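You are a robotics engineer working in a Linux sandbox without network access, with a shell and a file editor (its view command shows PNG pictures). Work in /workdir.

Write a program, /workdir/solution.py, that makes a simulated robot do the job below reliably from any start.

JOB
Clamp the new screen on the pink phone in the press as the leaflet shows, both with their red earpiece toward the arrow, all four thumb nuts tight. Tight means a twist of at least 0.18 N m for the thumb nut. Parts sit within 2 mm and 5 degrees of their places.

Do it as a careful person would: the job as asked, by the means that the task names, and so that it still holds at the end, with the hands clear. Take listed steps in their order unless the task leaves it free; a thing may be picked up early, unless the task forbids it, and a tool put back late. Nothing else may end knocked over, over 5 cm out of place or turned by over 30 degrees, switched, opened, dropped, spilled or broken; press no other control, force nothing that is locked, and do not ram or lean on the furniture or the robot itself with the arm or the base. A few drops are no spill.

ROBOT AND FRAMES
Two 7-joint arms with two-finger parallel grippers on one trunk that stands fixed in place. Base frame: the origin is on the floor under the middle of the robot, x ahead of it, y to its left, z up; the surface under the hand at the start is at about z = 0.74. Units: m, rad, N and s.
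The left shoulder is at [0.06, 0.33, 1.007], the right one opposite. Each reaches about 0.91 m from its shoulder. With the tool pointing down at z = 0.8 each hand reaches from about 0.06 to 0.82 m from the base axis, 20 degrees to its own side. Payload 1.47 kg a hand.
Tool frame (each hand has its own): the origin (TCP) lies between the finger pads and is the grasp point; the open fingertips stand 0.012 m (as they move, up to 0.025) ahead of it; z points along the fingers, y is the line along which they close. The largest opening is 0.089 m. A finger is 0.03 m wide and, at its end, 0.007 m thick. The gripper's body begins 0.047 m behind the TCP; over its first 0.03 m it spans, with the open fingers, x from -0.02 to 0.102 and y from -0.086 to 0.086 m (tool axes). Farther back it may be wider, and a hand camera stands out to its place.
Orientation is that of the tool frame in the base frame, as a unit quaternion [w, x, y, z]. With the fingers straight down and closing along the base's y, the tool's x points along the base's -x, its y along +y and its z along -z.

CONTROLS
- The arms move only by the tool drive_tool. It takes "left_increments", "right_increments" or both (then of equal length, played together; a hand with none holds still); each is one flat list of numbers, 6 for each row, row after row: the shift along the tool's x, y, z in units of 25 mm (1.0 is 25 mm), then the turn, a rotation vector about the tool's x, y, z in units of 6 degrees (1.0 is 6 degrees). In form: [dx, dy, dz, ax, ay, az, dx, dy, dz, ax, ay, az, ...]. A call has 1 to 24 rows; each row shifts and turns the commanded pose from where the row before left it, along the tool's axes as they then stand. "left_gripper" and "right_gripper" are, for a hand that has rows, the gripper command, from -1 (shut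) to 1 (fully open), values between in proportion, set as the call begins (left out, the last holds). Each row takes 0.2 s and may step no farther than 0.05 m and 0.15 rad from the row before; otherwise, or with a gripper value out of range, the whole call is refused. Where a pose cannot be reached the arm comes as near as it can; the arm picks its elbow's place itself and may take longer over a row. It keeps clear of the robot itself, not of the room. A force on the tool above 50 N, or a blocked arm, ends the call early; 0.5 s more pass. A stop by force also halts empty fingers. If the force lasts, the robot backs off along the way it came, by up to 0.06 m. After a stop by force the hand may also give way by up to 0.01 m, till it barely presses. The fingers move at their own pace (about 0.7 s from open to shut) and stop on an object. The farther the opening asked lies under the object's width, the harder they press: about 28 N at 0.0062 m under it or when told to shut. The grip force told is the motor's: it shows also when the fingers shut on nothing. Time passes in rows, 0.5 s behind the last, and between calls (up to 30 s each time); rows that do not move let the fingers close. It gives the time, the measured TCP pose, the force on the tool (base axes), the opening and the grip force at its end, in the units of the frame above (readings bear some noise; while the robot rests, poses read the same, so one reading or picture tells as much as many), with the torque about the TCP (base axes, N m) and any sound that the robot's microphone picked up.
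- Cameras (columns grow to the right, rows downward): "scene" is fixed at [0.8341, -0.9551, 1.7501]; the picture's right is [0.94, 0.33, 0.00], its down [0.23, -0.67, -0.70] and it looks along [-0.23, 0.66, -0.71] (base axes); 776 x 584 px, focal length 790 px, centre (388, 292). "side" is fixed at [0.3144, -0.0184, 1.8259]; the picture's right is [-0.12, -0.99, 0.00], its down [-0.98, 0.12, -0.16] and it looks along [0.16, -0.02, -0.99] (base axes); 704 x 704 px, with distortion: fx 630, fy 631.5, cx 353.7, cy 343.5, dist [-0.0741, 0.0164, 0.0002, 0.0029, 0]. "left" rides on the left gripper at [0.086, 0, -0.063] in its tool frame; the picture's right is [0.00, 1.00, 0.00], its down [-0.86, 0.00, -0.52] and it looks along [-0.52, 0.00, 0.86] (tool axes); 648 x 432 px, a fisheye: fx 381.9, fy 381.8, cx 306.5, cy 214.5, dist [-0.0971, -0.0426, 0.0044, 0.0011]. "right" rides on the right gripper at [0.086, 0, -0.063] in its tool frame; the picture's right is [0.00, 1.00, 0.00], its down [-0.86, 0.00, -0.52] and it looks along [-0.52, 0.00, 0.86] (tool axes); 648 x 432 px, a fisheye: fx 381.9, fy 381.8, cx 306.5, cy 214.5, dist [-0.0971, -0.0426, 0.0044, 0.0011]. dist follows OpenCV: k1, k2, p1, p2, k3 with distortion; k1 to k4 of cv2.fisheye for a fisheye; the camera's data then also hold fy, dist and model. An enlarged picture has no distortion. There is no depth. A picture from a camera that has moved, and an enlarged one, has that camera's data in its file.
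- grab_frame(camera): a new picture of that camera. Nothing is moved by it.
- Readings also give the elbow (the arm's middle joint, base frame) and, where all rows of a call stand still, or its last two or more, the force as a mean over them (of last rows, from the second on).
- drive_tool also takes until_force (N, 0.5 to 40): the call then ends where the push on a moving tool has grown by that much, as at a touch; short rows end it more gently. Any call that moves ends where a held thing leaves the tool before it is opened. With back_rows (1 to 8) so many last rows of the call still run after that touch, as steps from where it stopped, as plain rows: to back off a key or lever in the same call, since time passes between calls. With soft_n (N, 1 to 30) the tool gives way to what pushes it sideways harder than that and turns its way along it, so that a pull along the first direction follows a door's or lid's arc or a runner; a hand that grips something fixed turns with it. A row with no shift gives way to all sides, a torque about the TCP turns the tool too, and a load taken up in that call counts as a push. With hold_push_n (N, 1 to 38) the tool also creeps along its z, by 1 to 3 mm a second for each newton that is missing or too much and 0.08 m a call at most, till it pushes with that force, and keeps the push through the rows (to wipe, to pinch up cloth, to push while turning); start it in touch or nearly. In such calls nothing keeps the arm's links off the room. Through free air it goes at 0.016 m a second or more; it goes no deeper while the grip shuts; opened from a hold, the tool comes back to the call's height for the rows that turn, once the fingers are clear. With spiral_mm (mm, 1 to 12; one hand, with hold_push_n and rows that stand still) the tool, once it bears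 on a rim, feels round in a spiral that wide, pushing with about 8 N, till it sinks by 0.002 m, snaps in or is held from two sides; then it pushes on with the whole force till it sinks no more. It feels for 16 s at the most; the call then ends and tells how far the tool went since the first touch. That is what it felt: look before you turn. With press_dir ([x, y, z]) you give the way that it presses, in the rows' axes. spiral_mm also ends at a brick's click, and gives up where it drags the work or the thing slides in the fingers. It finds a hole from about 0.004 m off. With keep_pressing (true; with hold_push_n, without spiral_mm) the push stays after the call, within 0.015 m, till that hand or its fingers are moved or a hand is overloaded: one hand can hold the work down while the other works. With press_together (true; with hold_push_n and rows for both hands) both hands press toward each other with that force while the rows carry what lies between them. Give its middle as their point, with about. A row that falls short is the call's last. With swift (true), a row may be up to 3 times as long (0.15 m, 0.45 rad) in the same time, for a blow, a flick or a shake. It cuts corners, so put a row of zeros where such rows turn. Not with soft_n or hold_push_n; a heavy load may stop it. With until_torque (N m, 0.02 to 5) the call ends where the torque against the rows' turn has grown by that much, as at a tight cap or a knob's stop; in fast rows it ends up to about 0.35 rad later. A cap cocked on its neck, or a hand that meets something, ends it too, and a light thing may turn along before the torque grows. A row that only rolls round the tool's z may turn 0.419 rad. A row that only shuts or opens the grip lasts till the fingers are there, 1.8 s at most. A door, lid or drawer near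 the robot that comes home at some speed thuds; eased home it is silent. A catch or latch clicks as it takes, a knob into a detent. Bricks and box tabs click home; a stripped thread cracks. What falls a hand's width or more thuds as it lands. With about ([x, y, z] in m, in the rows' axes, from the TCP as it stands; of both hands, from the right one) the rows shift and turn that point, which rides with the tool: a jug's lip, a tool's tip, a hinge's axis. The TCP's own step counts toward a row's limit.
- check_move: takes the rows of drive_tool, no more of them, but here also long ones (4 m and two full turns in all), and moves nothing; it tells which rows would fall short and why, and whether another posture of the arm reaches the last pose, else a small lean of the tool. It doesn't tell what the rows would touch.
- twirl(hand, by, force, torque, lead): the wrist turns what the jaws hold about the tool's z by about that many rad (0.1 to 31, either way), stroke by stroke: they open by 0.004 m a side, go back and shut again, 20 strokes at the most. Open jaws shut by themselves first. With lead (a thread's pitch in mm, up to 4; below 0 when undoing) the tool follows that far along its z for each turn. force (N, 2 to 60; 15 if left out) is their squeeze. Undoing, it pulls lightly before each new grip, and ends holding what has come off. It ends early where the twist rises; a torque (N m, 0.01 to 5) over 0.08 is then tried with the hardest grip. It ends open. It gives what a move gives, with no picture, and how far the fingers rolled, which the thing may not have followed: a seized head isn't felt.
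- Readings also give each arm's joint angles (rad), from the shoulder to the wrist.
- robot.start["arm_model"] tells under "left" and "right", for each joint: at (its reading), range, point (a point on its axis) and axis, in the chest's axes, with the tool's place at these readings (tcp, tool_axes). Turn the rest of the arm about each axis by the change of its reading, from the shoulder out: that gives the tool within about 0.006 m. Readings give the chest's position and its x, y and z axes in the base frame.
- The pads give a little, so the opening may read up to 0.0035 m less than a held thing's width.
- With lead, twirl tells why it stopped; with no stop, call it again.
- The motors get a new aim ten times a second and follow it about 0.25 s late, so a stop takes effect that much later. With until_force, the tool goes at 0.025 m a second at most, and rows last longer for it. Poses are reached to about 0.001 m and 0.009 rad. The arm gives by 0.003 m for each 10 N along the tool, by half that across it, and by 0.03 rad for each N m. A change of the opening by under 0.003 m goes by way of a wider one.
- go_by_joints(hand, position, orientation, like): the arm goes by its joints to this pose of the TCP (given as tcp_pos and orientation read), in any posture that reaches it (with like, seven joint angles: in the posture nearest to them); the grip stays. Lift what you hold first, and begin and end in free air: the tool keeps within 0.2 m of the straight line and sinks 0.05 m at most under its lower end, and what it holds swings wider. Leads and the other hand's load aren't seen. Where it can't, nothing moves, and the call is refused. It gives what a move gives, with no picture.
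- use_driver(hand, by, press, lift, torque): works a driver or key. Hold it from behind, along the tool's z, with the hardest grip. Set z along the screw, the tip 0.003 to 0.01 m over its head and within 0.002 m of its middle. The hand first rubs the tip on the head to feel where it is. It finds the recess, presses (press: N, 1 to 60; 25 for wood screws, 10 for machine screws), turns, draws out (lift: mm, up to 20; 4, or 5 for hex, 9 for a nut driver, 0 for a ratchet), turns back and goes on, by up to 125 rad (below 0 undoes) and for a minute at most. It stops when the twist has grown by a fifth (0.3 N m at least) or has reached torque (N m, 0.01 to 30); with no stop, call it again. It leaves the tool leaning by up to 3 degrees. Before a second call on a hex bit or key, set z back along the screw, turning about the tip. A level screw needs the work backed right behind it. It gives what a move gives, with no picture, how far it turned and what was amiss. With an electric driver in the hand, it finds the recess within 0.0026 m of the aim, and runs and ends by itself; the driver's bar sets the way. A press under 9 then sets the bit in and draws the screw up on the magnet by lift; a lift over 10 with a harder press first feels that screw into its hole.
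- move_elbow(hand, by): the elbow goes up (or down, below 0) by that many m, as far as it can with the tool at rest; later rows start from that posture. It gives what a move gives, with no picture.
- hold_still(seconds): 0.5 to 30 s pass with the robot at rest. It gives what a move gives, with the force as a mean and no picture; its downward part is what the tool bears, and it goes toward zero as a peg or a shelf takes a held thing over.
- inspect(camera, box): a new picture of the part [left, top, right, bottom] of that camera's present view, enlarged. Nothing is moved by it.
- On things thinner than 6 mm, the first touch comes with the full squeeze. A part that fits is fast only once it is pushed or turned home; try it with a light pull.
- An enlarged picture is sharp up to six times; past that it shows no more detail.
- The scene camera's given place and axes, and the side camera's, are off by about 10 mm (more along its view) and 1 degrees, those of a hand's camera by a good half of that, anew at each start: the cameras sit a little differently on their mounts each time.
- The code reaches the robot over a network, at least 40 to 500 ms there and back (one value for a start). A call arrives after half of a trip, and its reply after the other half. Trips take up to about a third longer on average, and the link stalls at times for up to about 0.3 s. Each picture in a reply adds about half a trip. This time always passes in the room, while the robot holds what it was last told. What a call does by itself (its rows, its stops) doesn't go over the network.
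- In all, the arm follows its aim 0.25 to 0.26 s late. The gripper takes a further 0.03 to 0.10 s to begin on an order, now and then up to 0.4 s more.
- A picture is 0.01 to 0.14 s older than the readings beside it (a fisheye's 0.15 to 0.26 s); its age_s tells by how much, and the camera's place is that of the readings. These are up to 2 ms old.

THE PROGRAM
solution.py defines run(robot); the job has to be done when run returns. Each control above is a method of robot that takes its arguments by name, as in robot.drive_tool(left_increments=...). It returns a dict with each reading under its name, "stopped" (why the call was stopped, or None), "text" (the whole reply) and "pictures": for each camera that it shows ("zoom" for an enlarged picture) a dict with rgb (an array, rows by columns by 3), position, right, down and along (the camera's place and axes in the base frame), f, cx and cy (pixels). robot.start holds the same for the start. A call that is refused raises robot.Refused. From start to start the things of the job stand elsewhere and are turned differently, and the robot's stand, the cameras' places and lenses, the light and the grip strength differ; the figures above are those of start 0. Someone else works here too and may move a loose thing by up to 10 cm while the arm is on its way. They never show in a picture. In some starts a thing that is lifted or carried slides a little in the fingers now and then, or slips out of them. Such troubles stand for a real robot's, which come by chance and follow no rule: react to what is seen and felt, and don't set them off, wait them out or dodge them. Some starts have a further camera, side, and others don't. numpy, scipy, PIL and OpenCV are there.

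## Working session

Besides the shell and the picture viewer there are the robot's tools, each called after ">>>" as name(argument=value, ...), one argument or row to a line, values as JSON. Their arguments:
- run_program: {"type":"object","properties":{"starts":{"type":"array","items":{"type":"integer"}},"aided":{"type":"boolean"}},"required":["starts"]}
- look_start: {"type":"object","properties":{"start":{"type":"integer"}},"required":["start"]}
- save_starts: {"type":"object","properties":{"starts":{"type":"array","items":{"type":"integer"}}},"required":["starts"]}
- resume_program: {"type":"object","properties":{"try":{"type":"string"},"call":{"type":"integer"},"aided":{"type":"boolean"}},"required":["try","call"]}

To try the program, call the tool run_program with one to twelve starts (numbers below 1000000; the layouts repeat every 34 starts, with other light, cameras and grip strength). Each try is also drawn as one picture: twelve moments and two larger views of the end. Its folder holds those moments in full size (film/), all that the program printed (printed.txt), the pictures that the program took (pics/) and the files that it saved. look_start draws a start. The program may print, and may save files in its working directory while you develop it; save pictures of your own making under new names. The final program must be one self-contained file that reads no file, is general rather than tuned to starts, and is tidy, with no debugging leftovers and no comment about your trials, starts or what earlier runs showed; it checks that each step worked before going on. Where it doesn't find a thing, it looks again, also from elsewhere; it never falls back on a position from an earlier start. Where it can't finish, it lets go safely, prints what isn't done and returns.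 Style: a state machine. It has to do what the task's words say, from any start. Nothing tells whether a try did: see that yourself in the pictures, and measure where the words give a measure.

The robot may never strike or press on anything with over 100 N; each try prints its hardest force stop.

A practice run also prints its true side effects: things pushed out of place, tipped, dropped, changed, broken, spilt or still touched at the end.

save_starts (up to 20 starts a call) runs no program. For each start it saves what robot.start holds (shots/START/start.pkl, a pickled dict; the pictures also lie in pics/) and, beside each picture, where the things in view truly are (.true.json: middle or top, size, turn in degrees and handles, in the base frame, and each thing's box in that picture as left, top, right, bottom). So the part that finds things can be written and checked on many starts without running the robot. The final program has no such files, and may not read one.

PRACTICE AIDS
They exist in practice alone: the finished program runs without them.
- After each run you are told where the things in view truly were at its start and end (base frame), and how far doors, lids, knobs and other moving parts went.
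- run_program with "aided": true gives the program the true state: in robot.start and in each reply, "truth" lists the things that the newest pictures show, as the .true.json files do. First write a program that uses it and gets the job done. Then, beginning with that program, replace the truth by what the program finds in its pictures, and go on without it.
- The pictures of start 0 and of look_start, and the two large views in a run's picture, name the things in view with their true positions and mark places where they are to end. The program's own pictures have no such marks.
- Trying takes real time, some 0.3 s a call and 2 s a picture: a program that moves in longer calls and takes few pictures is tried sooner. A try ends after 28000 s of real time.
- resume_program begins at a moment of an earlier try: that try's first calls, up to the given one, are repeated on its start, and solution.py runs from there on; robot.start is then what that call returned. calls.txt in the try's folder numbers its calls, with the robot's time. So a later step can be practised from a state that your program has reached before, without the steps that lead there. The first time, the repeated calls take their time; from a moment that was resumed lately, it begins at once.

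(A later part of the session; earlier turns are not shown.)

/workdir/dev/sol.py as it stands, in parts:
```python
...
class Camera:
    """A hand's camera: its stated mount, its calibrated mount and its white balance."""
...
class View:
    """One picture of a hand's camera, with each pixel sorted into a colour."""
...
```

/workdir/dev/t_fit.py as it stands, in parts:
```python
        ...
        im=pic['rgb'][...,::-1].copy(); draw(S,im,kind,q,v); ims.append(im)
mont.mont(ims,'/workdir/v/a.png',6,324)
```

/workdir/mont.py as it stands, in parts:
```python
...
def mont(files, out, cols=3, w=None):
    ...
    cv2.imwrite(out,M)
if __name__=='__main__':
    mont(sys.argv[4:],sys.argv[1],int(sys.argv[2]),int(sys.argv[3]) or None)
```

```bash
            # Far studs go first, while it is still open which arm brings the next nut.
            options.append((turn - 20 * arm.stretch(tool) * (kind is NUT), seat, tool))
    return min(options, key=lambda option: option[0])[1:] if options else None


def grips(kind):
    """Ways to take a kind: cost, the fingertips' frame at its underside, their lowest level."""
    slack = 8 * MM if kind.symmetry == 0 or kind is PLATE else 30 * MM
    if kind not in (NUT, PLATE):
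        yaws, leans = (0, 180), (0,)
    else:
        yaws, leans = range(0, 360, 15), range(-50, 51, 10)
    for yaw, lean in product(yaws, leans):
        for shift in (np.sign(lean) * 9 * MM,) if lean else np.linspace(-slack, slack, 5):
            tips = (yawed(yaw * DEG) @ DOWN @ frame(turn=(0, lean * DEG, 0))
                    @ frame((shift, 0, 0)))
            corner = (HALF_FINGER - abs(shift)) * np.sin(abs(lean) * DEG)
            lowest = max(kind.levels[0], corner + 1.5 * MM) if lean else kind.levels[0]
            yield abs(lean) / 12 + 2 * abs(shift) / slack, tips, lowest


def plan_grasp(arms, kind, pose, seats, obstacles, failed):
    """The best arm and tool pose to take a thing with, avoiding grasps that have failed."""
    wide, best = kind.width + 2 * FINGER_ROOM, (np.inf, None, None)
    for cost, tips, lowest in sorted(grips(kind), key=lambda grip: grip[0]):
        if cost > best[0]:
            break
        tool = backed(pose @ raised(tips, lowest), fingertip(kind.width))
        able = [arm for arm in arms if arm.reaches(tool) and arm.reaches(backed(tool, HOVER / 3))]
        if not able or tilt_of(tool) > 55 * DEG:
            continue
        gap = min(obstacles.finger_gap(tool, opening)
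                  for opening in (wide, wide - FINGER_ROOM, kind.width))
        level = lowest + max(0.0, 0.5 * MM - gap) / pose[2, 2] if pose[2, 2] > 0.5 else lowest
        if level > kind.levels[1] or (pose[2, 2] <= 0.5 and gap < 0):
            continue
        tool = raised(tool, max(0.0, 0.5 * MM - gap))
        way = [backed(tool, back) for back in np.linspace(0, HOVER, 6)]
        if not all(obstacles.body_is_clear(step, wide) and obstacles.finger_gap(step, wide) > 0
                   for step in way):
            continue
        cost += 4 * (level - kind.levels[0]) / (kind.levels[1] - kind.levels[0])
        for arm in able:
            total = (cost + 0.5 * abs(arm.wrist_turn(tool) - np.pi)
                     + 40 * max(0.0, arm.stretch(tool) - 0.6)
                     + min(1.0, norm(turn_of(inv(arm.tool) @ tool)) + 5 * distance(arm.tool, tool)))
            total += sum(6 for hand, other in failed if hand is arm and distance(other, tool) < 0.02
                         and norm(turn_of(inv(other) @ tool)) < 25 * DEG)
            if total < best[0]:
                total += 0 if plan_seating(arm, kind, inv(tool) @ pose, seats, obstacles) else 5
                best = min(best, (total, arm, tool), key=lambda plan: plan[0])
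    if best[1] is None:
        raise Trouble(f'the {kind.name} lies where no grasp fits')
    return best[1:]


def plan_setting_aside(arm, arms, bench, obstacles):
    """A pose on the bare mat for what the arm holds, within easy reach of both arms."""
    room = cv2.distanceTransform((bench.heights() < bench.z + MM).astype(np.uint8),
                                 cv2.DIST_L2, 5)[::5, ::5] * CELL
    for margin in (0.04, 0.025, 0.01):
        places = GRID[::5, ::5][room > arm.load.radius + margin]
        for place in sorted(places, key=lambda p: norm(p - arm.tool[:2, 3])):
            if max(norm(place - other.shoulder[:2]) for other in arms) > 0.66:
                continue
            for yaw in sorted(range(-180, 180, 20), key=abs):
                pose = frame((*place, bench.z), turn_of(bench.press)) @ yawed(yaw * DEG)
                tool = pose @ inv(arm.hold)
                if (arm.reaches(tool, 0.02) and abs(arm.wrist_turn(tool) - np.pi) < 120 * DEG
                        and obstacles.body_is_clear(tool, arm.opening)):
                    return pose
    raise Trouble(f'there is no free place for the {arm.load.name}')
E
cat > src/e_job.py <<'E'


# ---------------------------------------------------------------- the job

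class State(Enum):
    SURVEY = auto()
    CALIBRATE = auto()
    NEXT_PART = auto()
    FIND = auto()
    APPROACH = auto()
    GRASP = auto()
    CARRY = auto()
    SET_ASIDE = auto()
    SEAT = auto()
    RUN_DOWN = auto()
    CHECK = auto()
    TIGHTEN = auto()
    RECOVER = auto()
    GIVE_UP = auto()
    PARK = auto()
    END = auto()


TROUBLES_A_PART = 10
LOOSE_TWIST, TIGHT_TWIST = 0.06, 0.27       # N m
RUN_DOWN_ANGLE = 36.0                       # rad; leaves a nut just short of the plate
CONFIRMED = 0.4                             # the share of a thing's edges that a view must show


class Job:
    """The state machine: each state is a method that returns the next state."""

    def __init__(self, robot):
        self.robot = robot
        self.arms = [Arm(robot, hand) for hand in ('left', 'right')]
        self.arm = self.arms[0]
        self.bench = Bench()
        self.views = []         # the wide views so far
        self.vacated = []       # places seen to be empty, with the number of views by then
        self.failed = []        # arm and tool pose of each grasp that failed
        self.troubles = 0
        self.calibrated = False
        self.kind = None        # the part in work
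        self.pose = None        # where it is believed to be
        self.tool = None        # the pose planned for the tool
        self.seat_pose = None   # where it is to go
        self.tight = set()

    def run(self):
        state = State.SURVEY
        while state is not State.END:
            try:
                state = getattr(self, state.name.lower())()
            except (Trouble, self.robot.Refused) as trouble:
                print(f'{state.name}: {trouble}')
                self.troubles += 1
                if state is State.PARK:
                    state = State.END
                elif state is State.GIVE_UP:
                    state = State.PARK
                else:
                    state = State.RECOVER if self.troubles < TROUBLES_A_PART else State.GIVE_UP

    # ------------------------------------------------------------ helpers

    def obstacles(self, without=None):
        return Obstacles(self.bench.heights(without))

    def remember(self, view):
        self.views.append(view)
        self.bench.take_in(view)
        return view

    def home(self, arm):
        return joined(arm.shoulder + (0.3, arm.side * 0.08, 0.0), np.zeros(3), arm.side * np.pi)

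    def move(self, arm, goal):
        arm.follow(route(arm, goal, self.obstacles()))
        if arm.read('elbow')[2] < arm.shoulder[2] - 0.03:
            arm.reading = self.robot.move_elbow(hand=arm.hand, by=0.15)
        arm.settle(goal, 4 * MM)

    def travel(self, arm, goal):
        """Bring an arm to a pose, after the other one has made room."""
        for other in self.arms:
            if other is not arm and distance(other.tool, self.home(other)) > 0.03:
                self.move(other, self.home(other))
        self.arm = arm
        self.move(arm, goal)

    def nuts(self):
        return [pose for kind, pose in self.bench.fitted if kind is NUT]

    def stud_tips(self):
        return [self.bench.press @ frame((*place, STUD_TOP)) for place in STUDS]

    def plate_top(self):
        return self.bench.z + PRESS.height + sum(kind.height for kind in STACK)

    def seats(self):
        """The poses in which the part in work may go into the press."""
        if self.kind is NUT:
            free = [tip for tip in self.stud_tips()
                    if all(distance(tip, nut) > 0.03 for nut in self.nuts())]
            return [tip @ yawed(yaw * DEG) for tip in free for yaw in range(0, 360, 30)]
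        level = PRESS.height + sum(kind.height for kind, _ in self.bench.fitted)
        return [self.bench.press @ frame((0, 0, level), (0, 0, k * np.pi))
                for k in range(self.kind.symmetry)]

    def spot(self, view, near=None):
        """Where a view shows the part in work; with several in it, the nearest to a pose."""
        kind, allowed = self.kind, self.bench.in_sight(view)
        for nut in self.nuts():
            allowed &= ~self.bench.covered_by(NUT, nut, view)
        age = next(k for k, other in enumerate(self.views) if other is view)
        z = self.bench.z + (BOARD_HEIGHT / 2 if kind in (NUT, PLATE) else 10 * MM)
        found = []
        for score, rough in search(kind, view, z, allowed):
            pose, share = fit(kind, rough, view, 10 * MM, 5 * MM, 5 * DEG)
            stale = any(distance(place, pose) < 0.03 for place, count in self.vacated if age < count)
            if share > 0.3 and score + share > 1.2 and not stale:
                found.append((distance(pose, near) if near is not None else -score - share, pose))
        return min(found, key=lambda item: item[0])[1] if found else None

    def measure(self, guess, view):
        """Fit the part in work closely, trying other tilts if it does not lie as guessed."""
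        kind = self.kind
        pose, share = fit(kind, guess, view, 6 * MM)
        if kind is NUT and share < 0.85:
            middle = guess @ frame((0, 0, NUT.height / 2))
            for tilt, yaw in [(0, 0), *product((30, 60, 90), range(0, 360, 45))]:
                start = (frame(middle[:3, 3], (0, 0, yaw * DEG)) @ frame(turn=(0, tilt * DEG, 0))
                         @ frame((0, 0, -NUT.height / 2)))
                pose, share = max((pose, share), fit(kind, start, view, 6 * MM, tip=20 * DEG),
                                  key=lambda result: result[1])
        if share < CONFIRMED:
            raise Trouble(f'the {kind.name} is not where it was expected')
        return pose

    def measure_hold(self):
        """See how the part sits in the fingers."""
        arm = self.arm
        view = arm.look_closely(self.kind, arm.tool @ arm.hold, 14 * MM)
        self.pose = self.measure(view.tool @ arm.hold, view)
        arm.hold = inv(view.tool) @ self.pose

    def lower(self, pose, force, beyond=2 * MM):
        """Lower what is held toward a pose until it touches; returns how far it is still above."""
        arm = self.arm
        gap = (arm.tool @ arm.hold)[2, 3] - pose[2, 3]
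        arm.follow([raised(arm.tool, -gap - beyond)], step=2 * MM, until_force=force)
        return (arm.tool @ arm.hold)[2, 3] - pose[2, 3]

    def let_go(self):
        """Open the fingers a little and draw back along them."""
        arm = self.arm
        arm.open_to(self.kind.width + 1.5 * FINGER_ROOM)
        arm.follow([arm.drawn_in(backed(arm.tool, back)) for back in (0.02, 0.06)], step=0.02)

    def twirl(self, angle, twist):
        """Turn a nut until the twist is reached or the angle is used up; returns which it was."""
        arm = self.arm
        for _ in range(12):
            arm.reading = self.robot.twirl(hand=arm.hand, by=float(np.clip(angle, 0.5, 31)),
                                           force=15, torque=twist, lead=PITCH / MM)
            if 'twist' in (arm.reading['stopped'] or ''):
                return True
            angle -= abs(arm.reading['fingers rolled'])
            if angle < 0.5 or arm.reading['stopped']:
                break
        return False

    # ------------------------------------------------------------ states

    def survey(self):
        """Find the press and the leaflet roughly."""
        for arm in self.arms:
            self.remember(arm.look())
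        everywhere = np.ones(GRID.shape[:2], bool)
        found = [fit(PRESS, rough, view, 10 * MM, 4 * MM, 2 * DEG) for view in self.views[-2:]
                 for _, rough in search(PRESS, view, BENCH_Z, everywhere)[:3]]
        pose, share = max(found, key=lambda result: result[1], default=(None, 0))
        self.bench.find_leaflet()
        if share < 0.6 or self.bench.leaflet is None:
            raise Trouble('the press or the leaflet is not in sight')
        self.bench.press = frame((*pose[:2, 3], BENCH_Z), (0, 0, np.arctan2(pose[1, 0], pose[0, 0])))
        return State.CALIBRATE

    def calibrate(self):
        """Look at the press from several sides with each hand, and adjust cameras and press."""
        bench, close, wide = self.bench, [], self.views
        for arm in self.arms[::-1]:
            for tool in viewpoints(arm, bench.press[:3, 3], self.obstacles(), 5):
                self.travel(arm, tool)
                close.append(arm.look_closely(PRESS, bench.press, 20 * MM))
                wide.append(arm.look())
        for _ in range(2):
            bench.press, error = calibrate(close, bench.press)
        if error > 0.3 * MM:
            raise Trouble('the views of the press do not agree')
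        bench.z, bench.detail[:] = bench.press[2, 3], 0
        for view in wide:
            bench.take_in(view, ageing=1.0)
        bench.find_leaflet()
        self.calibrated = True
        return State.NEXT_PART

    def next_part(self):
        parts = STACK + [NUT] * len(STUDS)
        self.troubles, self.failed, self.pose = 0, [], None
        if len(self.bench.fitted) == len(parts):
            return State.TIGHTEN
        self.kind = parts[len(self.bench.fitted)]
        return State.FIND

    def find(self):
        """Seek the part in the views so far, newest first, then in new ones all over the bench."""
        for view in self.views[::-1]:
            pose = self.spot(view, self.pose)
            if pose is not None:
                self.pose = pose
                return State.APPROACH
        for arm, (x, y) in product(self.arms, [(0.45, -0.25), (0.5, 0.0), (0.3, -0.1)]):
            place = arm.shoulder + (x, arm.side * y, 0.02)
            self.travel(arm, joined(place, np.zeros(3), arm.side * 60 * DEG))
            pose = self.spot(self.remember(arm.look()), self.pose)
            if pose is not None:
                self.pose = pose
                return State.APPROACH
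        raise Trouble(f'the {self.kind.name} is nowhere in sight')

    def approach(self):
        """Hover over the part and measure it there, until the planned grasp lies right ahead."""
        kind, view = self.kind, None
        for _ in range(5):
            without = self.bench.covered_by(kind, self.pose, view)
            arm, self.tool = plan_grasp(self.arms, kind, self.pose, self.seats(),
                                        self.obstacles(without), self.failed)
            hover = arm.drawn_in(backed(self.tool, HOVER))
            if (view and arm is self.arm and distance(arm.tool, hover) < 0.02
                    and norm(turn_of(inv(arm.tool) @ hover)) < 20 * DEG):
                return State.GRASP
            self.travel(arm, hover)
            view = self.remember(arm.look())
            pose = self.spot(view, self.pose)
            if pose is None or distance(pose, self.pose) > 0.03:
                self.vacated.append((self.pose, len(self.views) - 1))
                if pose is None:
                    raise Trouble(f'the {kind.name} is no longer there')
                self.pose, view = pose, None
            else:
                self.pose = self.measure(pose, arm.look_closely(kind, pose, 12 * MM))
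        raise Trouble(f'no steady view of the {kind.name}')

    def grasp(self):
        arm, kind = self.arm, self.kind
        self.failed.append((arm, self.tool))
        arm.open_to(kind.width + 2 * FINGER_ROOM)
        arm.settle(backed(self.tool, 0.025), 0.8 * MM, until_force=5)
        touched = arm.settle(self.tool, 0.5 * MM, step=3 * MM, until_force=4)
        if touched:
            # Leave room for the fingertips, which swing forward as they close.
            swing = fingertip(kind.width) - fingertip(arm.opening)
            arm.follow([backed(arm.tool, swing + 0.7 * MM)])
        tips = apply(inv(self.pose) @ arm.tool, np.array([0, 0, fingertip(kind.width)]))
        if touched and tips[2] > kind.levels[1] + MM:
            raise Trouble(f'the fingers met something beside the {kind.name}')
        arm.open_to(0)
        if abs(arm.opening - kind.width) > 4 * MM:
            raise Trouble(f'the fingers did not close on the {kind.name}')
        arm.load, arm.hold = kind, inv(arm.tool) @ self.pose
        self.failed.pop()
        self.vacated.append((self.pose, len(self.views)))
        arm.follow([arm.drawn_in(raised(arm.tool, 0.025))], step=8 * MM)
        return State.CARRY

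    def carry(self):
        """Decide by the hold whether the part can go straight to the press."""
        self.measure_hold()
        plan = plan_seating(self.arm, self.kind, self.arm.hold, self.seats(), self.obstacles())
        if plan is None:
            return State.SET_ASIDE
        self.seat_pose, self.tool = plan
        return State.SEAT

    def set_aside(self):
        """Put the part down flat where either hand can take it from straight above."""
        arm = self.arm
        pose = plan_setting_aside(arm, self.arms, self.bench, self.obstacles())
        self.travel(arm, raised(pose, 0.025) @ inv(arm.hold))
        self.measure_hold()
        arm.settle(raised(pose, 0.015) @ inv(arm.hold), 2 * MM, until_force=5)
        self.lower(pose, 4, 5 * MM)
        self.let_go()
        self.pose = pose
        self.vacated = [(place, count) for place, count in self.vacated
                        if distance(place, pose) > 0.03]
        return State.APPROACH

    def seat(self):
        """Line the part up just over the pins or studs, and lower it home."""
        arm, kind, seat = self.arm, self.kind, self.seat_pose
        entry = self.bench.z + (STUD_TOP if kind in (PLATE, NUT) else PIN_TOP) - seat[2, 3]
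        self.travel(arm, raised(seat, entry + 0.012) @ inv(arm.hold))
        self.measure_hold()
        if plan_seating(arm, kind, arm.hold, [seat], self.obstacles()) is None:
            return State.CARRY
        arm.settle(raised(seat, entry + 2.5 * MM) @ inv(arm.hold), 0.3 * MM, until_force=4)
        gap = self.lower(seat, 4 if kind is NUT else 6)
        downward = (-arm.tool[2, :3]).tolist()
        if gap > 1.5 * MM and kind is not NUT:
            arm.follow([arm.tool], hold_push_n=7, spiral_mm=3, press_dir=downward)
            gap = self.lower(seat, 6, 0)
        if gap > 2.5 * MM:
            raise Trouble(f'the {kind.name} does not go down')
        if kind is NUT:
            return State.RUN_DOWN
        self.let_go()
        return State.CHECK

    def run_down(self):
        """Start the nut on its thread and turn it down, short of the plate."""
        arm = self.arm
        arm.follow([arm.tool], hold_push_n=5)
        arm.load = None
        self.twirl(RUN_DOWN_ANGLE, LOOSE_TWIST)
        self.let_go()
        return State.CHECK

    def check(self):
        """Look whether the part sits in its place."""
        kind, seat = self.kind, self.seat_pose
        if kind is NUT:
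            seat = raised(seat, self.plate_top() + 2 * MM - seat[2, 3])
        self.pose = self.measure(seat, self.arm.look_closely(kind, seat, 12 * MM))
        miss = inv(seat) @ self.pose
        askew = tilt_of(miss) if kind is NUT else norm(turn_of(miss))
        if norm(miss[:2, 3]) > 1.6 * MM or abs(miss[2, 3]) > 3 * MM or askew > 4 * DEG:
            raise Trouble(f'the {kind.name} does not sit right')
        self.bench.fitted.append((kind, self.pose if kind is NUT else seat))
        print(f'the {kind.name} is in place')
        return State.NEXT_PART

    def tighten(self):
        """Go round the nuts crosswise: snug, tight, and again until none turns any more."""
        for twist in (LOOSE_TWIST, TIGHT_TWIST, TIGHT_TWIST):
            for number, tip in enumerate(self.stud_tips()):
                place = (*tip[:2, 3], self.plate_top() + 5 * MM + fingertip(NUT.width))
                upright = joined(place, np.zeros(3), 0)
                arm = min(self.arms, key=lambda arm: (
                    arm.stretch(upright) > REACH - 0.01, arm is not self.arm))
                arm = arm if arm.stretch(upright) < REACH - 0.01 else min(
                    self.arms, key=lambda arm: arm.stretch(upright))
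                tool = joined(place, np.zeros(3), arm.bearing(upright) + np.pi)
                self.travel(arm, arm.drawn_in(raised(tool, 0.03)))
                arm.open_to(NUT.width + 2 * FINGER_ROOM)
                if arm.settle(tool, 0.5 * MM, step=5 * MM, until_force=5):
                    raise Trouble('the fingers met something beside a nut')
                if not self.twirl(25, twist):
                    raise Trouble('a nut does not come tight')
                arm.follow([arm.drawn_in(backed(arm.tool, 0.025))], step=0.015)
                if twist == TIGHT_TWIST:
                    self.tight.add(number)
        return State.PARK

    def recover(self):
        """Get the hand clear, and take the work up again from what is now known."""
        arm = self.arm
        if not self.calibrated:
            for arm in self.arms:
                arm.follow([arm.drawn_in(frame((-0.03, -arm.side * 0.02, 0.03)) @ arm.tool)])
            return State.SURVEY
        if arm.load:
            arm.follow([arm.drawn_in(raised(arm.tool, 0.02))], step=0.01)
            return State.CARRY
        arm.open_to(max(arm.opening, self.kind.width + 1.5 * FINGER_ROOM))
        if arm.tool[2, 3] < self.bench.z + 0.15:
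            arm.follow([arm.drawn_in(backed(arm.tool, back)) for back in (0.02, 0.08)], step=0.02)
        if len(self.nuts()) == len(STUDS):
            return State.TIGHTEN
        self.remember(arm.look())
        return State.FIND

    def give_up(self):
        """Put down what is held."""
        if self.arm.load:
            self.set_aside()
        return State.PARK

    def park(self):
        missing = [kind.name for kind in STACK[len(self.bench.fitted):]]
        missing += [f'{len(STUDS) - len(self.tight)} tight nuts'] * (len(self.tight) < len(STUDS))
        print('not done: ' + ', '.join(missing) if missing else 'the screen is clamped')
        if self.bench.press is not None:
            self.travel(self.arm, self.home(self.arm))
        return State.END


def run(robot):
    Job(robot).run()
E
python3 - <<'E'
p='src/a_sight.py'; s=open(p).read()
s=s.replace("from itertools import product","from enum import Enum, auto\nfrom itertools import product")
open(p,'w').write(s)
p='src/b_bench.py'; s=open(p).read()
s=s.replace("def take_in(self, view):","def take_in(self, view, ageing=0.6):").replace("self.detail *= 0.85","self.detail *= ageing").replace("(detail > 0.6 * self.detail)","(detail > self.detail)")
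s=s.replace('''        points, eye = apply(pose, kind.hull), view.pose[:3, 3]
        stretch''','''        points = apply(pose, kind.hull)
        if view is None:
            return inside(points, 3 * MM + kind.top)
        eye = view.pose[:3, 3]
        stretch''')
s=s.replace('"""The cells that a thing stands on, or hides in a view."""','"""The cells that a thing stands on, or hides in a view (without one: in any view)."""')
s=s.replace("""        solids = [(apply(pose, kind.hull[kind.hull[:, 2] <= kind.height])) for kind, pose in self.fitted]
""","""        solids = [apply(pose, at_height(kind.outline, kind.height)) for kind, pose in self.fitted]
""")
open(p,'w').write(s)
E
cat > dev/hooks.py <<'E'


# ================================================================ development hooks
import pickle as _pk, time as _time, os as _os
np.set_printoptions(suppress=True, precision=2, linewidth=220)
_T0 = _time.time(); _JOB = [None]; _N = [0]; _STATE = ['']
def _yaw(T): return np.degrees(np.arctan2(T[1, 0], T[0, 0]))
def _show(T): return f'{T[:3,3]*1000} y{_yaw(T):.1f} t{np.degrees(tilt_of(T)):.1f}'
def _wrap_state(name):
    f = getattr(Job, name)
    def g(self):
        _JOB[0] = self; _STATE[0] = name
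        print(f'[{_time.time()-_T0:.0f}s/{max(a.reading["clock"] for a in self.arms):.0f}s] {name.upper()}', self.kind.name if self.kind else '', self.arm.hand, flush=True)
        r = f(self)
        if name == 'calibrate':
            print('   press', _show(self.bench.press), 'leaflet', _show(self.bench.leaflet), [((a.camera.mount[:3,3]-a.camera.stated[:3,3])*1000, turn_of(a.camera.mount@inv(a.camera.stated))*1000) for a in self.arms])
        if name in ('approach',): print('   grasp', self.arm.hand, _show(self.tool), 'in part', _show(inv(self.pose)@self.tool), f'stretch {self.arm.stretch(self.tool):.3f}')
        if name in ('find',): print('   found', _show(self.pose))
        if name in ('grasp','seat','run_down'): print('   tool', _show(self.arm.tool), 'w', self.arm.opening, 'j', self.arm.read('joint angles'))
        if name == 'check': print('   miss', _show(inv(self.seat_pose)@self.pose))
        return r
    setattr(Job, name, g)
for _s in State:
    if _s is not State.END: _wrap_state(_s.name.lower())
_view_of = Arm.view_of
def _logged_view(self, picture):
    v = _view_of(self, picture); v.number = _N[0]; _N[0] += 1; j = _JOB[0]
    pic = {k: picture[k] for k in picture if k != 'rgb'}
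    with open('views.pkl', 'ab') as f:
        _pk.dump(dict(n=v.number, state=_STATE[0], kind=j.kind.name if j and j.kind else None, hand=self.hand, pic=pic, png=cv2.imencode('.png', picture['rgb'])[1], place=self.read('tcp_pos'), opening=self.opening, camera=dict(self.camera.__dict__), press=j.bench.press if j else None, leaflet=j.bench.leaflet if j else None, pose=j.pose if j else None, hold=self.hold if self.load else None, truth=_TRUTH[0]), f)
    return v
Arm.view_of = _logged_view
_TRUTH = [None]
_measure = Job.measure
def _logged_measure(self, guess, view, *a, **k):
    pose = _measure(self, guess, view, *a, **k); t = ''
    if _TRUTH[0]:
        mid = apply(pose, np.array([0, 0, self.kind.top / 2]))
        c = [x for x in _TRUTH[0] if self.kind.name in x['name']]
        if c:
            x = min(c, key=lambda x: norm(mid - x['centre'])); t = f"err {(mid-x['centre'])*1000} truth y{x['yaw']} t{x['tilt']}"
    print(f'   measure #{view.number}', _show(pose), f'share {fit(self.kind,pose,view,1*MM)[1]:.2f}', t, ('hold ' + _show(inv(view.tool)@pose)) if self.arm.load else '')
    return pose
Job.measure = _logged_measure
_settle = Arm.settle
def _logged_settle(self, goal, within=0.4*MM, **o):
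    n = _CALLS[0]; r = _settle(self, goal, within, **o); m = inv(self.tool) @ goal
    if within < 2*MM or _CALLS[0]-n > 2: print(f'   settle {_CALLS[0]-n} calls', m[:3,3]*1000, turn_of(m)*1000, 'TOUCH' if r else '')
    return r
Arm.settle = _logged_settle
_lower = Job.lower
def _logged_lower(self, *a, **k):
    g = _lower(self, *a, **k); print(f'   lower gap {g*1000:.1f}', _show(self.arm.tool@self.arm.hold), 'F', self.arm.read('wrist_force')); return g
Job.lower = _logged_lower
_CALLS = [0]
class _Spy:
    def __init__(s, robot): s._r = robot; s.start = robot.start; s.Refused = robot.Refused
    def __getattr__(s, name):
        f = getattr(s._r, name)
        def g(**k):
            _CALLS[0] += 1; r = f(**k)
            if name in ('inspect', 'grab_frame'): _TRUTH[0] = r.get('truth')
            extra = [l for l in r['text'].split('\n') if l and not l.startswith(('left_', 'right_', 'chest', 'clock', 'left joint', 'right joint', 'truth'))] if name in ('drive_tool','twirl','move_elbow','hold_still') else []
            if name in ('twirl','move_elbow') or (extra and name != 'hold_still') or r.get('stopped'):
                h = k.get('hand') or ('left' if 'left_increments' in k else 'right')
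                print(f'      call {_CALLS[0]} {name}', {a: b for a, b in k.items() if 'increments' not in a}, [e[:220] for e in extra], r.get(h + '_tcp_pos'), 'F', r.get(h + '_wrist_force'), 'T', r.get(h + '_ft_torque'), 'w', r.get(h + '_opening'))
            return r
        return g
def run(robot):
    Job(_Spy(robot)).run()
    print(f'real {_time.time()-_T0:.0f}s calls {_CALLS[0]}')
E
cat > dev/exp_dims.py <<'E'

def _dims(self):
    for kind in STACK + [NUT]:
        self.kind, self.pose = kind, None
        self.find()
        for arm in self.arms:
            if arm.side * self.pose[1, 3] < -0.1: continue
            tools = []
            for yaw in range(0, 360, 60):
                t = joined(self.pose[:3, 3] + (0, 0, 0.09), np.zeros(3), yaw * DEG)
                if arm.reaches(t, 0.01): tools.append(t)
            for t in sorted(tools, key=arm.wrist_turn):
                self.travel(arm, t)
                v = arm.look_closely(kind, self.pose, 14 * MM)
                try: self.measure(self.pose, v)
                except Trouble as e: print(e)
            if tools: break
    return State.PARK
Job.next_part = _dims
E
cat > build.sh <<'E'
#!/bin/sh
# build.sh [extra dev files...]: sol.py is the clean program; solution.py also gets the extras
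cd /workdir && cat src/[a-z]_*.py > dev/sol.py
if [ "$1" != "none" ]; then cat dev/sol.py "$@" > solution.py; fi
E
./build.sh dev/hooks.py dev/exp_dims.py && python3 -c "import solution" && wc -l dev/sol.py && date
```

```text
1254 dev/sol.py
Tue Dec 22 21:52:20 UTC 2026
```

>>> run_program(
  starts=[0,2,6],
  aided=true,
)

```text
start 0: the program ran to its end; ended at 346 s after 159 calls; force stops 0; side effects: none; picture: runs/010_start0/film.png
truly, at the start (base frame, m): green silicone pad middle [0.545, 0.295, 0.755], turned -82.0 degrees; open pink phone middle [0.636, 0.311, 0.757], turned -76.0 degrees; new screen middle [0.455, 0.28, 0.754], turned -82.0 degrees; yellow foam pad middle [0.515, -0.185, 0.757], turned -88.0 degrees; pressure plate middle [0.639, -0.378, 0.761], turned -162.0 degrees; thumb nut middle [0.373, -0.244, 0.747], turned 63.0 degrees; thumb nut middle [0.424, 0.089, 0.747], turned 87.0 degrees; thumb nut middle [0.848, -0.223, 0.747], turned -32.0 degrees; thumb nut middle [0.441, 0.036, 0.747], turned -156.0 degrees; long parts board middle [0.545, 0.295, 0.746], turned -80.0 degrees; square parts board middle [0.6, -0.225, 0.746], turned -90.0 degrees; headphone jack middle [0.502, 0.678, 0.756], turned -91.0 degrees; earpiece middle [0.564, 0.678, 0.756], turned -91.0 degrees; fingerprint reader middle [0.626, 0.678, 0.755], turned -92.0 degrees; selfie camera middle [0.688, 0.678, 0.756], turned -91.0 degrees
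truly, at the end (base frame, m): green silicone pad middle [0.545, 0.295, 0.755], turned -82.0 degrees; open pink phone middle [0.636, 0.311, 0.757], turned -76.0 degrees; new screen middle [0.455, 0.28, 0.754], turned -82.0 degrees; yellow foam pad middle [0.515, -0.185, 0.757], turned -88.0 degrees; pressure plate middle [0.639, -0.378, 0.761], turned -162.0 degrees; thumb nut middle [0.373, -0.244, 0.747], turned 63.0 degrees; thumb nut middle [0.424, 0.089, 0.747], turned 87.0 degrees; thumb nut middle [0.848, -0.223, 0.747], turned -32.0 degrees; thumb nut middle [0.441, 0.036, 0.747], turned -156.0 degrees; long parts board middle [0.545, 0.295, 0.746], turned -80.0 degrees; square parts board middle [0.6, -0.225, 0.746], turned -90.0 degrees
ound [454.51 282.74 748.47] y98.3 t0.1
   measure #33 [454.74 280.19 752.29] y98.3 t0.1 share 0.64 err [-0.26  0.19 -0.21] truth y-82.0 t0 
   measure #34 [454.37 279.93 752.52] y98.3 t0.0 share 0.56 err [-0.63 -0.07  0.02] truth y-82.0 t0 
   measure #35 [454.06 279.71 752.46] y98.3 t0.3 share 0.66 err [-0.94 -0.29 -0.04] truth y-82.0 t0 
   measure #36 [454.27 279.29 752.27] y98.3 t0.2 share 0.62 err [-0.73 -0.71 -0.23] truth y-82.0 t0 
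   measure #37 [454.82 279.58 752.55] y98.3 t0.1 share 0.53 err [-0.18 -0.41  0.05] truth y-82.0 t0 
[227s/238s] FIND yellow foam pad left
   found [ 513.71 -187.71  751.91] y92.4 t0.3
   measure #38 [ 515.36 -185.57  751.31] y92.2 t0.7 share 0.95 err [ 0.37 -0.53 -1.69] truth y-88.0 t0 
   measure #39 [ 514.89 -185.37  751.84] y92.4 t0.5 share 0.94 err [-0.13 -0.35 -1.16] truth y-88.0 t0 
   measure #40 [ 514.43 -185.1   751.84] y92.4 t0.5 share 0.91 err [-0.6  -0.09 -1.16] truth y-88.0 t0 
   measure #41 [ 514.7  -184.73  751.78] y92.2 t0.2 share 0.85 err [-0.3   0.26 -1.22] truth y-88.0 t0 
   measure #42 [ 515.17 -184.62  751.84] y92.4 t0.5 share 0.99 err [ 0.19  0.35 -1.16] truth y-88.0 t0 
[247s/268s] FIND pressure plate right
   found [ 639.06 -377.87  744.52] y18.1 t3.1
   measure #43 [ 639.69 -377.41  745.17] y18.3 t3.2 share 1.00 err [ 0.66 -0.35  1.14] truth y-162.0 t3 
   measure #44 [ 639.44 -377.72  745.13] y18.2 t3.5 share 0.99 err [ 0.43 -0.75  1.09] truth y-162.0 t3 
   measure #45 [ 640.37 -377.84  746.4 ] y18.3 t3.4 share 0.86 err [ 1.34 -0.83  2.37] truth y-162.0 t3 
   measure #46 [ 640.39 -380.23  747.16] y16.9 t5.9 share 0.70 err [ 1.18 -3.96  3.07] truth y-162.0 t3 
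   measure #47 [ 638.9  -380.12  748.03] y19.1 t4.3 share 0.69 err [ 0.37 -3.28  3.99] truth y-162.0 t3 
[268s/298s] FIND thumb nut right
   found [441.02  34.92 733.24] y-6.7 t5.5
   measure #48 [447.43  36.79 733.21] y-100.9 t7.1 share 0.71 err [ 5.59  0.41 -6.35] truth y-156.0 t0 
   measure #49 [443.22  41.74 733.76] y136.4 t5.5 share 0.72 err [ 2.01  5.05 -5.77] truth y-156.0 t0 
   measure #50 [437.32  41.98 732.64] y85.2 t4.3 share 0.80 err [-3.41  5.49 -6.88] truth y-156.0 t0 
   measure #51 [433.87  35.41 732.81] y-131.3 t3.1 share 0.79 err [-6.74 -0.48 -6.7 ] truth y-156.0 t0 
   measure #52 [437.88  30.43 733.12] y-1.4 t4.0 share 0.73 err [-2.97 -5.07 -6.4 ] truth y-156.0 t0 
[303s/338s] PARK thumb nut left
not done: green silicone pad, pink phone, new screen, yellow foam pad, pressure plate, 4 tight nuts
real 306s calls 159

start 2: the program ran to its end; ended at 298 s after 136 calls; force stops 0; side effects: none; picture: runs/010_start2/film.png
truly, at the start (base frame, m): green silicone pad middle [0.569, 0.324, 0.755], turned -62.0 degrees; open pink phone middle [0.649, 0.37, 0.757], turned -56.0 degrees; new screen middle [0.489, 0.278, 0.754], turned -62.0 degrees; yellow foam pad middle [0.565, -0.135, 0.757], turned -88.0 degrees; pressure plate middle [0.8, -0.198, 0.764], turned -172.0 degrees; thumb nut middle [0.807, -0.374, 0.747], turned -144.0 degrees; thumb nut middle [0.565, -0.239, 0.753], turned -173.0 degrees; thumb nut middle [0.436, -0.116, 0.747], turned 72.0 degrees; thumb nut middle [0.448, -0.284, 0.747], turned 36.0 degrees; long parts board middle [0.569, 0.324, 0.746], turned -60.0 degrees; square parts board middle [0.65, -0.175, 0.746], turned -90.0 degrees
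truly, at the end (base frame, m): green silicone pad middle [0.569, 0.324, 0.755], turned -62.0 degrees; open pink phone middle [0.649, 0.37, 0.757], turned -56.0 degrees; new screen middle [0.489, 0.278, 0.754], turned -62.0 degrees; yellow foam pad middle [0.565, -0.135, 0.757], turned -88.0 degrees; pressure plate middle [0.8, -0.198, 0.764], turned -172.0 degrees; thumb nut middle [0.807, -0.374, 0.747], turned -144.0 degrees; thumb nut middle [0.565, -0.239, 0.753], turned -173.0 degrees; thumb nut middle [0.436, -0.116, 0.747], turned 72.0 degrees; thumb nut middle [0.448, -0.284, 0.747], turned 36.0 degrees; long parts board middle [0.569, 0.324, 0.746], turned -60.0 degrees
3s] FIND pink phone left
   found [650.63 374.84 749.47] y123.4 t0.6
   measure #27 [648.59 370.2  752.1 ] y123.2 t1.3 share 0.69 err [-0.5   0.21 -0.9 ] truth y-56.0 t0 
   measure #28 [648.43 369.7  753.35] y123.6 t0.7 share 0.85 err [-0.57 -0.25  0.35] truth y-56.0 t0 
   measure #29 [648.3  369.99 752.2 ] y123.7 t1.0 share 0.73 err [-0.77 -0.02 -0.8 ] truth y-56.0 t0 
   measure #30 [647.95 369.18 751.06] y124.0 t1.1 share 0.70 err [-1.07 -0.74 -1.94] truth y-56.0 t0 
   measure #31 [648.17 370.59 753.16] y123.6 t0.3 share 0.77 err [-0.85  0.61  0.16] truth y-56.0 t0 
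[154s/177s] FIND new screen left
   found [490.22 278.49 749.34] y118.3 t1.9
   measure #32 [489.23 278.94 752.41] y118.2 t0.2 share 0.65 err [ 0.23  0.94 -0.09] truth y-62.0 t0 
   measure #33 [488.8  278.69 752.13] y118.2 t0.1 share 0.62 err [-0.2   0.69 -0.37] truth y-62.0 t0 
   measure #34 [488.61 278.27 752.23] y118.2 t0.1 share 0.66 err [-0.4   0.27 -0.27] truth y-62.0 t0 
   measure #35 [488.77 277.95 752.14] y118.3 t0.3 share 0.62 err [-0.24 -0.04 -0.36] truth y-62.0 t0 
   measure #36 [489.2  278.01 752.2 ] y118.2 t0.3 share 0.58 err [ 0.19  0.01 -0.3 ] truth y-62.0 t0 
[214s/230s] FIND yellow foam pad left
   found [ 563.82 -138.64  751.32] y91.0 t0.3
   measure #37 [ 565.25 -135.56  751.75] y92.2 t0.3 share 0.89 err [ 0.27 -0.55 -1.25] truth y-88.0 t0 
   measure #38 [ 564.8  -135.69  751.62] y92.3 t0.4 share 0.87 err [-0.22 -0.68 -1.38] truth y-88.0 t0 
   measure #39 [ 564.23 -135.11  751.98] y92.1 t0.6 share 0.84 err [-0.81 -0.11 -1.03] truth y-88.0 t0 
   measure #40 [ 564.94 -134.72  751.44] y92.1 t0.1 share 0.80 err [-0.07  0.28 -1.56] truth y-88.0 t0 
   measure #41 [ 565.53 -134.42  751.64] y92.2 t0.3 share 0.98 err [ 0.55  0.58 -1.36] truth y-88.0 t0 
[233s/259s] FIND pressure plate right
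   found [ 797.23 -191.1   745.42] y8.1 t3.2
[234s/259s] FIND thumb nut right
   found [ 429.27 -125.74  735.79] y-10.9 t3.4
   measure #42 [ 440.38 -121.29  733.08] y46.3 t5.6 share 0.75 err [ 3.76 -4.89 -6.46] truth y72.0 t0 
   measure #43 [ 433.99 -121.06  733.82] y46.7 t4.7 share 0.78 err [-1.61 -4.59 -5.71] truth y72.0 t0 
   measure #44 [ 430.97 -116.09  733.55] y-18.9 t3.6 share 0.75 err [-4.56 -0.04 -5.97] truth y72.0 t0 
   measure #45 [ 433.27 -113.13  744.91] y-9.1 t38.1 share 0.63 err [-0.08 -0.92  3.81] truth y72.0 t0 
[264s/292s] PARK thumb nut right
not done: green silicone pad, pink phone, new screen, yellow foam pad, pressure plate, 4 tight nuts
real 266s calls 136

start 6: the program ran to its end; ended at 331 s after 153 calls; force stops 0; side effects: none; picture: runs/010_start6/film.png
truly, at the start (base frame, m): green silicone pad middle [0.64, 0.328, 0.755], turned -88.0 degrees; open pink phone middle [0.732, 0.333, 0.757], turned -83.0 degrees; new screen middle [0.548, 0.323, 0.754], turned -88.0 degrees; yellow foam pad middle [0.627, -0.066, 0.757], turned -90.0 degrees; pressure plate middle [0.523, 0.118, 0.757], turned -104.0 degrees; thumb nut middle [0.63, -0.238, 0.751], turned -155.0 degrees; thumb nut middle [0.769, 0.02, 0.751], turned -140.0 degrees; thumb nut middle [0.483, -0.094, 0.747], turned -126.0 degrees; thumb nut middle [0.696, -0.068, 0.753], turned -178.0 degrees; square parts board middle [0.711, -0.109, 0.746], turned -92.0 degrees; long parts board middle [0.64, 0.328, 0.746], turned -87.0 degrees
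truly, at the end (base frame, m): green silicone pad middle [0.64, 0.328, 0.755], turned -88.0 degrees; open pink phone middle [0.732, 0.333, 0.757], turned -83.0 degrees; new screen middle [0.548, 0.323, 0.754], turned -88.0 degrees; yellow foam pad middle [0.627, -0.066, 0.757], turned -90.0 degrees; pressure plate middle [0.523, 0.118, 0.757], turned -104.0 degrees; thumb nut middle [0.63, -0.238, 0.751], turned -155.0 degrees; thumb nut middle [0.769, 0.02, 0.751], turned -140.0 degrees; thumb nut middle [0.483, -0.094, 0.747], turned -126.0 degrees; thumb nut middle [0.696, -0.068, 0.753], turned -178.0 degrees; long parts board middle [0.64, 0.328, 0.746], turned -87.0 degrees
ected
the green silicone pad is not where it was expected
   measure #26 [644.09 321.63 739.89] y91.0 t0.3 share 1.00 err [  4.09  -6.36 -12.61] truth y-88.0 t0 
[110s/133s] FIND pink phone left
   found [737.86 326.85 741.72] y96.6 t0.5
the pink phone is not where it was expected
the pink phone is not where it was expected
the pink phone is not where it was expected
the pink phone is not where it was expected
   measure #31 [735.57 327.53 739.64] y96.3 t1.1 share 0.70 err [  3.57  -5.39 -13.37] truth y-83.0 t0 
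[164s/182s] FIND new screen left
   found [557.73 318.94 737.42] y91.1 t1.4
   measure #32 [552.31 321.78 739.22] y91.0 t1.9 share 0.41 err [  4.26  -1.23 -13.28] truth y-88.0 t0 
the new screen is not where it was expected
the new screen is not where it was expected
the new screen is not where it was expected
   measure #36 [552.33 316.62 739.59] y90.9 t0.4 share 0.49 err [  4.34  -6.37 -12.91] truth y-88.0 t0 
[220s/232s] FIND yellow foam pad left
   found [632.95 -73.53 741.77] y89.7 t0.1
   measure #37 [635.34 -66.09 739.1 ] y89.4 t0.7 share 0.98 err [  8.37  -0.05 -13.9 ] truth y-90.0 t0 
   measure #38 [631.59 -59.39 739.1 ] y89.6 t0.3 share 0.91 err [  4.58   6.59 -13.9 ] truth y-90.0 t0 
the yellow foam pad is not where it was expected
the yellow foam pad is not where it was expected
   measure #41 [624.39 -72.87 740.71] y89.1 t2.1 share 0.94 err [ -2.47  -6.94 -12.29] truth y-90.0 t0 
[239s/262s] FIND pressure plate left
   found [537.34 104.77 739.83] y159.2 t4.7
   measure #42 [540.26 107.45 750.41] y165.9 t2.3 share 0.64 err [ 17.9  -10.33  10.39] truth y-104.0 t0 
   measure #43 [545.15 106.75 743.12] y166.3 t8.7 share 0.50 err [ 24.69 -11.65   2.92] truth y-104.0 t0 
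   measure #44 [539.89 105.39 738.58] y163.0 t6.4 share 0.48 err [ 18.27 -13.92  -1.52] truth y-104.0 t0 
   measure #45 [541.29 103.08 742.9 ] y161.2 t8.5 share 0.50 err [ 19.06 -17.32   2.71] truth y-104.0 t0 
[255s/286s] FIND thumb nut left
   found [702.35 -78.34 731.75] y-2.7 t3.5
   measure #46 [702.77 -78.86 727.07] y-94.5 t3.9 share 0.79 err [  6.47 -10.44 -18.45] truth y-178.0 t0 
   measure #47 [689.09 -78.75 726.78] y-179.8 t3.6 share 0.78 err [ -6.65 -10.36 -18.73] truth y-178.0 t0 
the thumb nut is not where it was expected
the thumb nut is not where it was expected
the thumb nut is not where it was expected
[286s/323s] PARK thumb nut right
not done: green silicone pad, pink phone, new screen, yellow foam pad, pressure plate, 4 tight nuts
real 289s calls 153
```

```bash
cd /workdir && for s in 0 2 6; do head -12 runs/010_start$s/printed.txt | cut -c1-330; done; ls runs/010_start6; cat > dev/log.py <<'E'
from off import *
import sol as S
def load(run):
    out=[]
    with open(f'/workdir/runs/{run}/views.pkl','rb') as f:
        while True:
            try: out.append(pickle.load(f))
            except EOFError: break
    return out
def view(e,camera=None):
    pic=dict(e['pic']); pic['rgb']=cv2.imdecode(e['png'],1)
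    if camera is None:
        camera=S.Camera.__new__(S.Camera); camera.__dict__.update(e['camera'])
    return S.View(pic,camera,e['place'],e['opening'])
def bgr(e): return cv2.imdecode(e['png'],1)[...,::-1].copy()
KINDS={k.name:k for k in S.STACK+[S.NUT]}
if __name__=='__main__':
    L=load(sys.argv[1]); idx=[int(a) for a in sys.argv[4:]] or range(len(L)); ims=[]
    for i in idx:
        im=bgr(L[i]); cv2.putText(im,f"{i} {L[i]['state']} {L[i]['hand']}",(5,22),0,0.8,(0,0,255),2); ims.append(im)
    mont.mont(ims,'/workdir/v/a.png',int(sys.argv[2]),int(sys.argv[3]))
E
cd dev && python3 log.py 010_start6 5 330 2 4 6 8 10 12 14 16 18 20
```

```text
[0s/0s] SURVEY  left
[17s/2s] CALIBRATE  left
   press [580.04  44.85 739.84] y90.0 t0.0 leaflet [760.    38.   739.84] y2.0 t0.0 [(array([-1.72, -1.01, 13.62]), array([-8.02, -5.47,  2.56])), (array([-0.07,  0.21, -3.08]), array([ 0.37, -4.98, -6.88]))]
[88s/95s] FIND green silicone pad left
   found [538.34 304.05 748.51] y96.0 t3.1
   measure #22 [545.44 295.49 751.97] y98.4 t0.2 share 0.95 err [ 0.44  0.48 -0.53] truth y-82.0 t0 
   measure #23 [545.19 295.58 752.09] y98.3 t0.0 share 0.96 err [ 0.19  0.58 -0.41] truth y-82.0 t0 
   measure #24 [544.64 295.15 752.12] y98.3 t0.5 share 0.99 err [-0.39  0.15 -0.38] truth y-82.0 t0 
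   measure #25 [544.54 296.24 752.69] y98.6 t4.0 share 0.86 err [-0.63  1.24  0.18] truth y-82.0 t0 
   measure #26 [545.7  294.96 751.88] y98.1 t0.3 share 1.00 err [ 0.7  -0.03 -0.62] truth y-82.0 t0 
[109s/129s] FIND pink phone left
   found [636.96 310.38 750.81] y103.1 t1.4
[0s/0s] SURVEY  left
[17s/3s] CALIBRATE  left
   press [630.06  94.76 739.96] y89.9 t0.0 leaflet [816.    96.   739.96] y2.0 t0.0 [(array([ 2.71, -5.  , -1.76]), array([ 6.3 , -7.57,  5.03])), (array([-2.3 , -1.26, 10.56]), array([-1.59,  7.89,  1.57]))]
[87s/98s] FIND green silicone pad left
   found [568.1  326.5  751.34] y119.0 t2.0
   measure #22 [569.3  324.31 752.01] y118.3 t0.3 share 0.98 err [ 0.31  0.31 -0.49] truth y-62.0 t0 
   measure #23 [568.86 324.37 752.28] y118.3 t0.2 share 0.99 err [-0.15  0.37 -0.22] truth y-62.0 t0 
   measure #24 [568.54 323.82 752.13] y118.1 t0.6 share 0.92 err [-0.48 -0.2  -0.37] truth y-62.0 t0 
   measure #25 [568.43 323.78 752.05] y118.4 t0.8 share 0.93 err [-0.61 -0.22 -0.45] truth y-62.0 t0 
   measure #26 [568.9  323.84 752.27] y118.3 t0.1 share 1.00 err [-0.1  -0.17 -0.23] truth y-62.0 t0 
[109s/133s] FIND pink phone left
   found [650.63 374.84 749.47] y123.4 t0.6
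[0s/0s] SURVEY  left
[17s/3s] CALIBRATE  left
   press [ 773.03 -129.48  733.96] y87.3 t0.0 leaflet [868.    96.   733.96] y0.0 t0.0 [(array([-11.23,   9.38,  15.58]), array([ 7.23, -4.38, 10.91])), (array([-11.88,  -3.46,  16.06]), array([-2.19, -5.65,  6.67]))]
[88s/97s] FIND green silicone pad left
   found [653.84 329.44 740.78] y89.4 t5.9
   measure #22 [643.84 335.03 739.61] y91.0 t0.4 share 1.00 err [  3.83   7.04 -12.89] truth y-88.0 t0 
   measure #23 [637.   335.01 740.14] y91.5 t0.6 share 0.81 err [ -2.98   7.03 -12.36] truth y-88.0 t0 
the green silicone pad is not where it was expected
the green silicone pad is not where it was expected
   measure #26 [644.09 321.63 739.89] y91.0 t0.3 share 1.00 err [  4.09  -6.36 -12.61] truth y-88.0 t0 
[110s/133s] FIND pink phone left
   found [737.86 326.85 741.72] y96.6 t0.5
calls.txt
film
film.png
pics
printed.txt
solution.py
views.pkl
```

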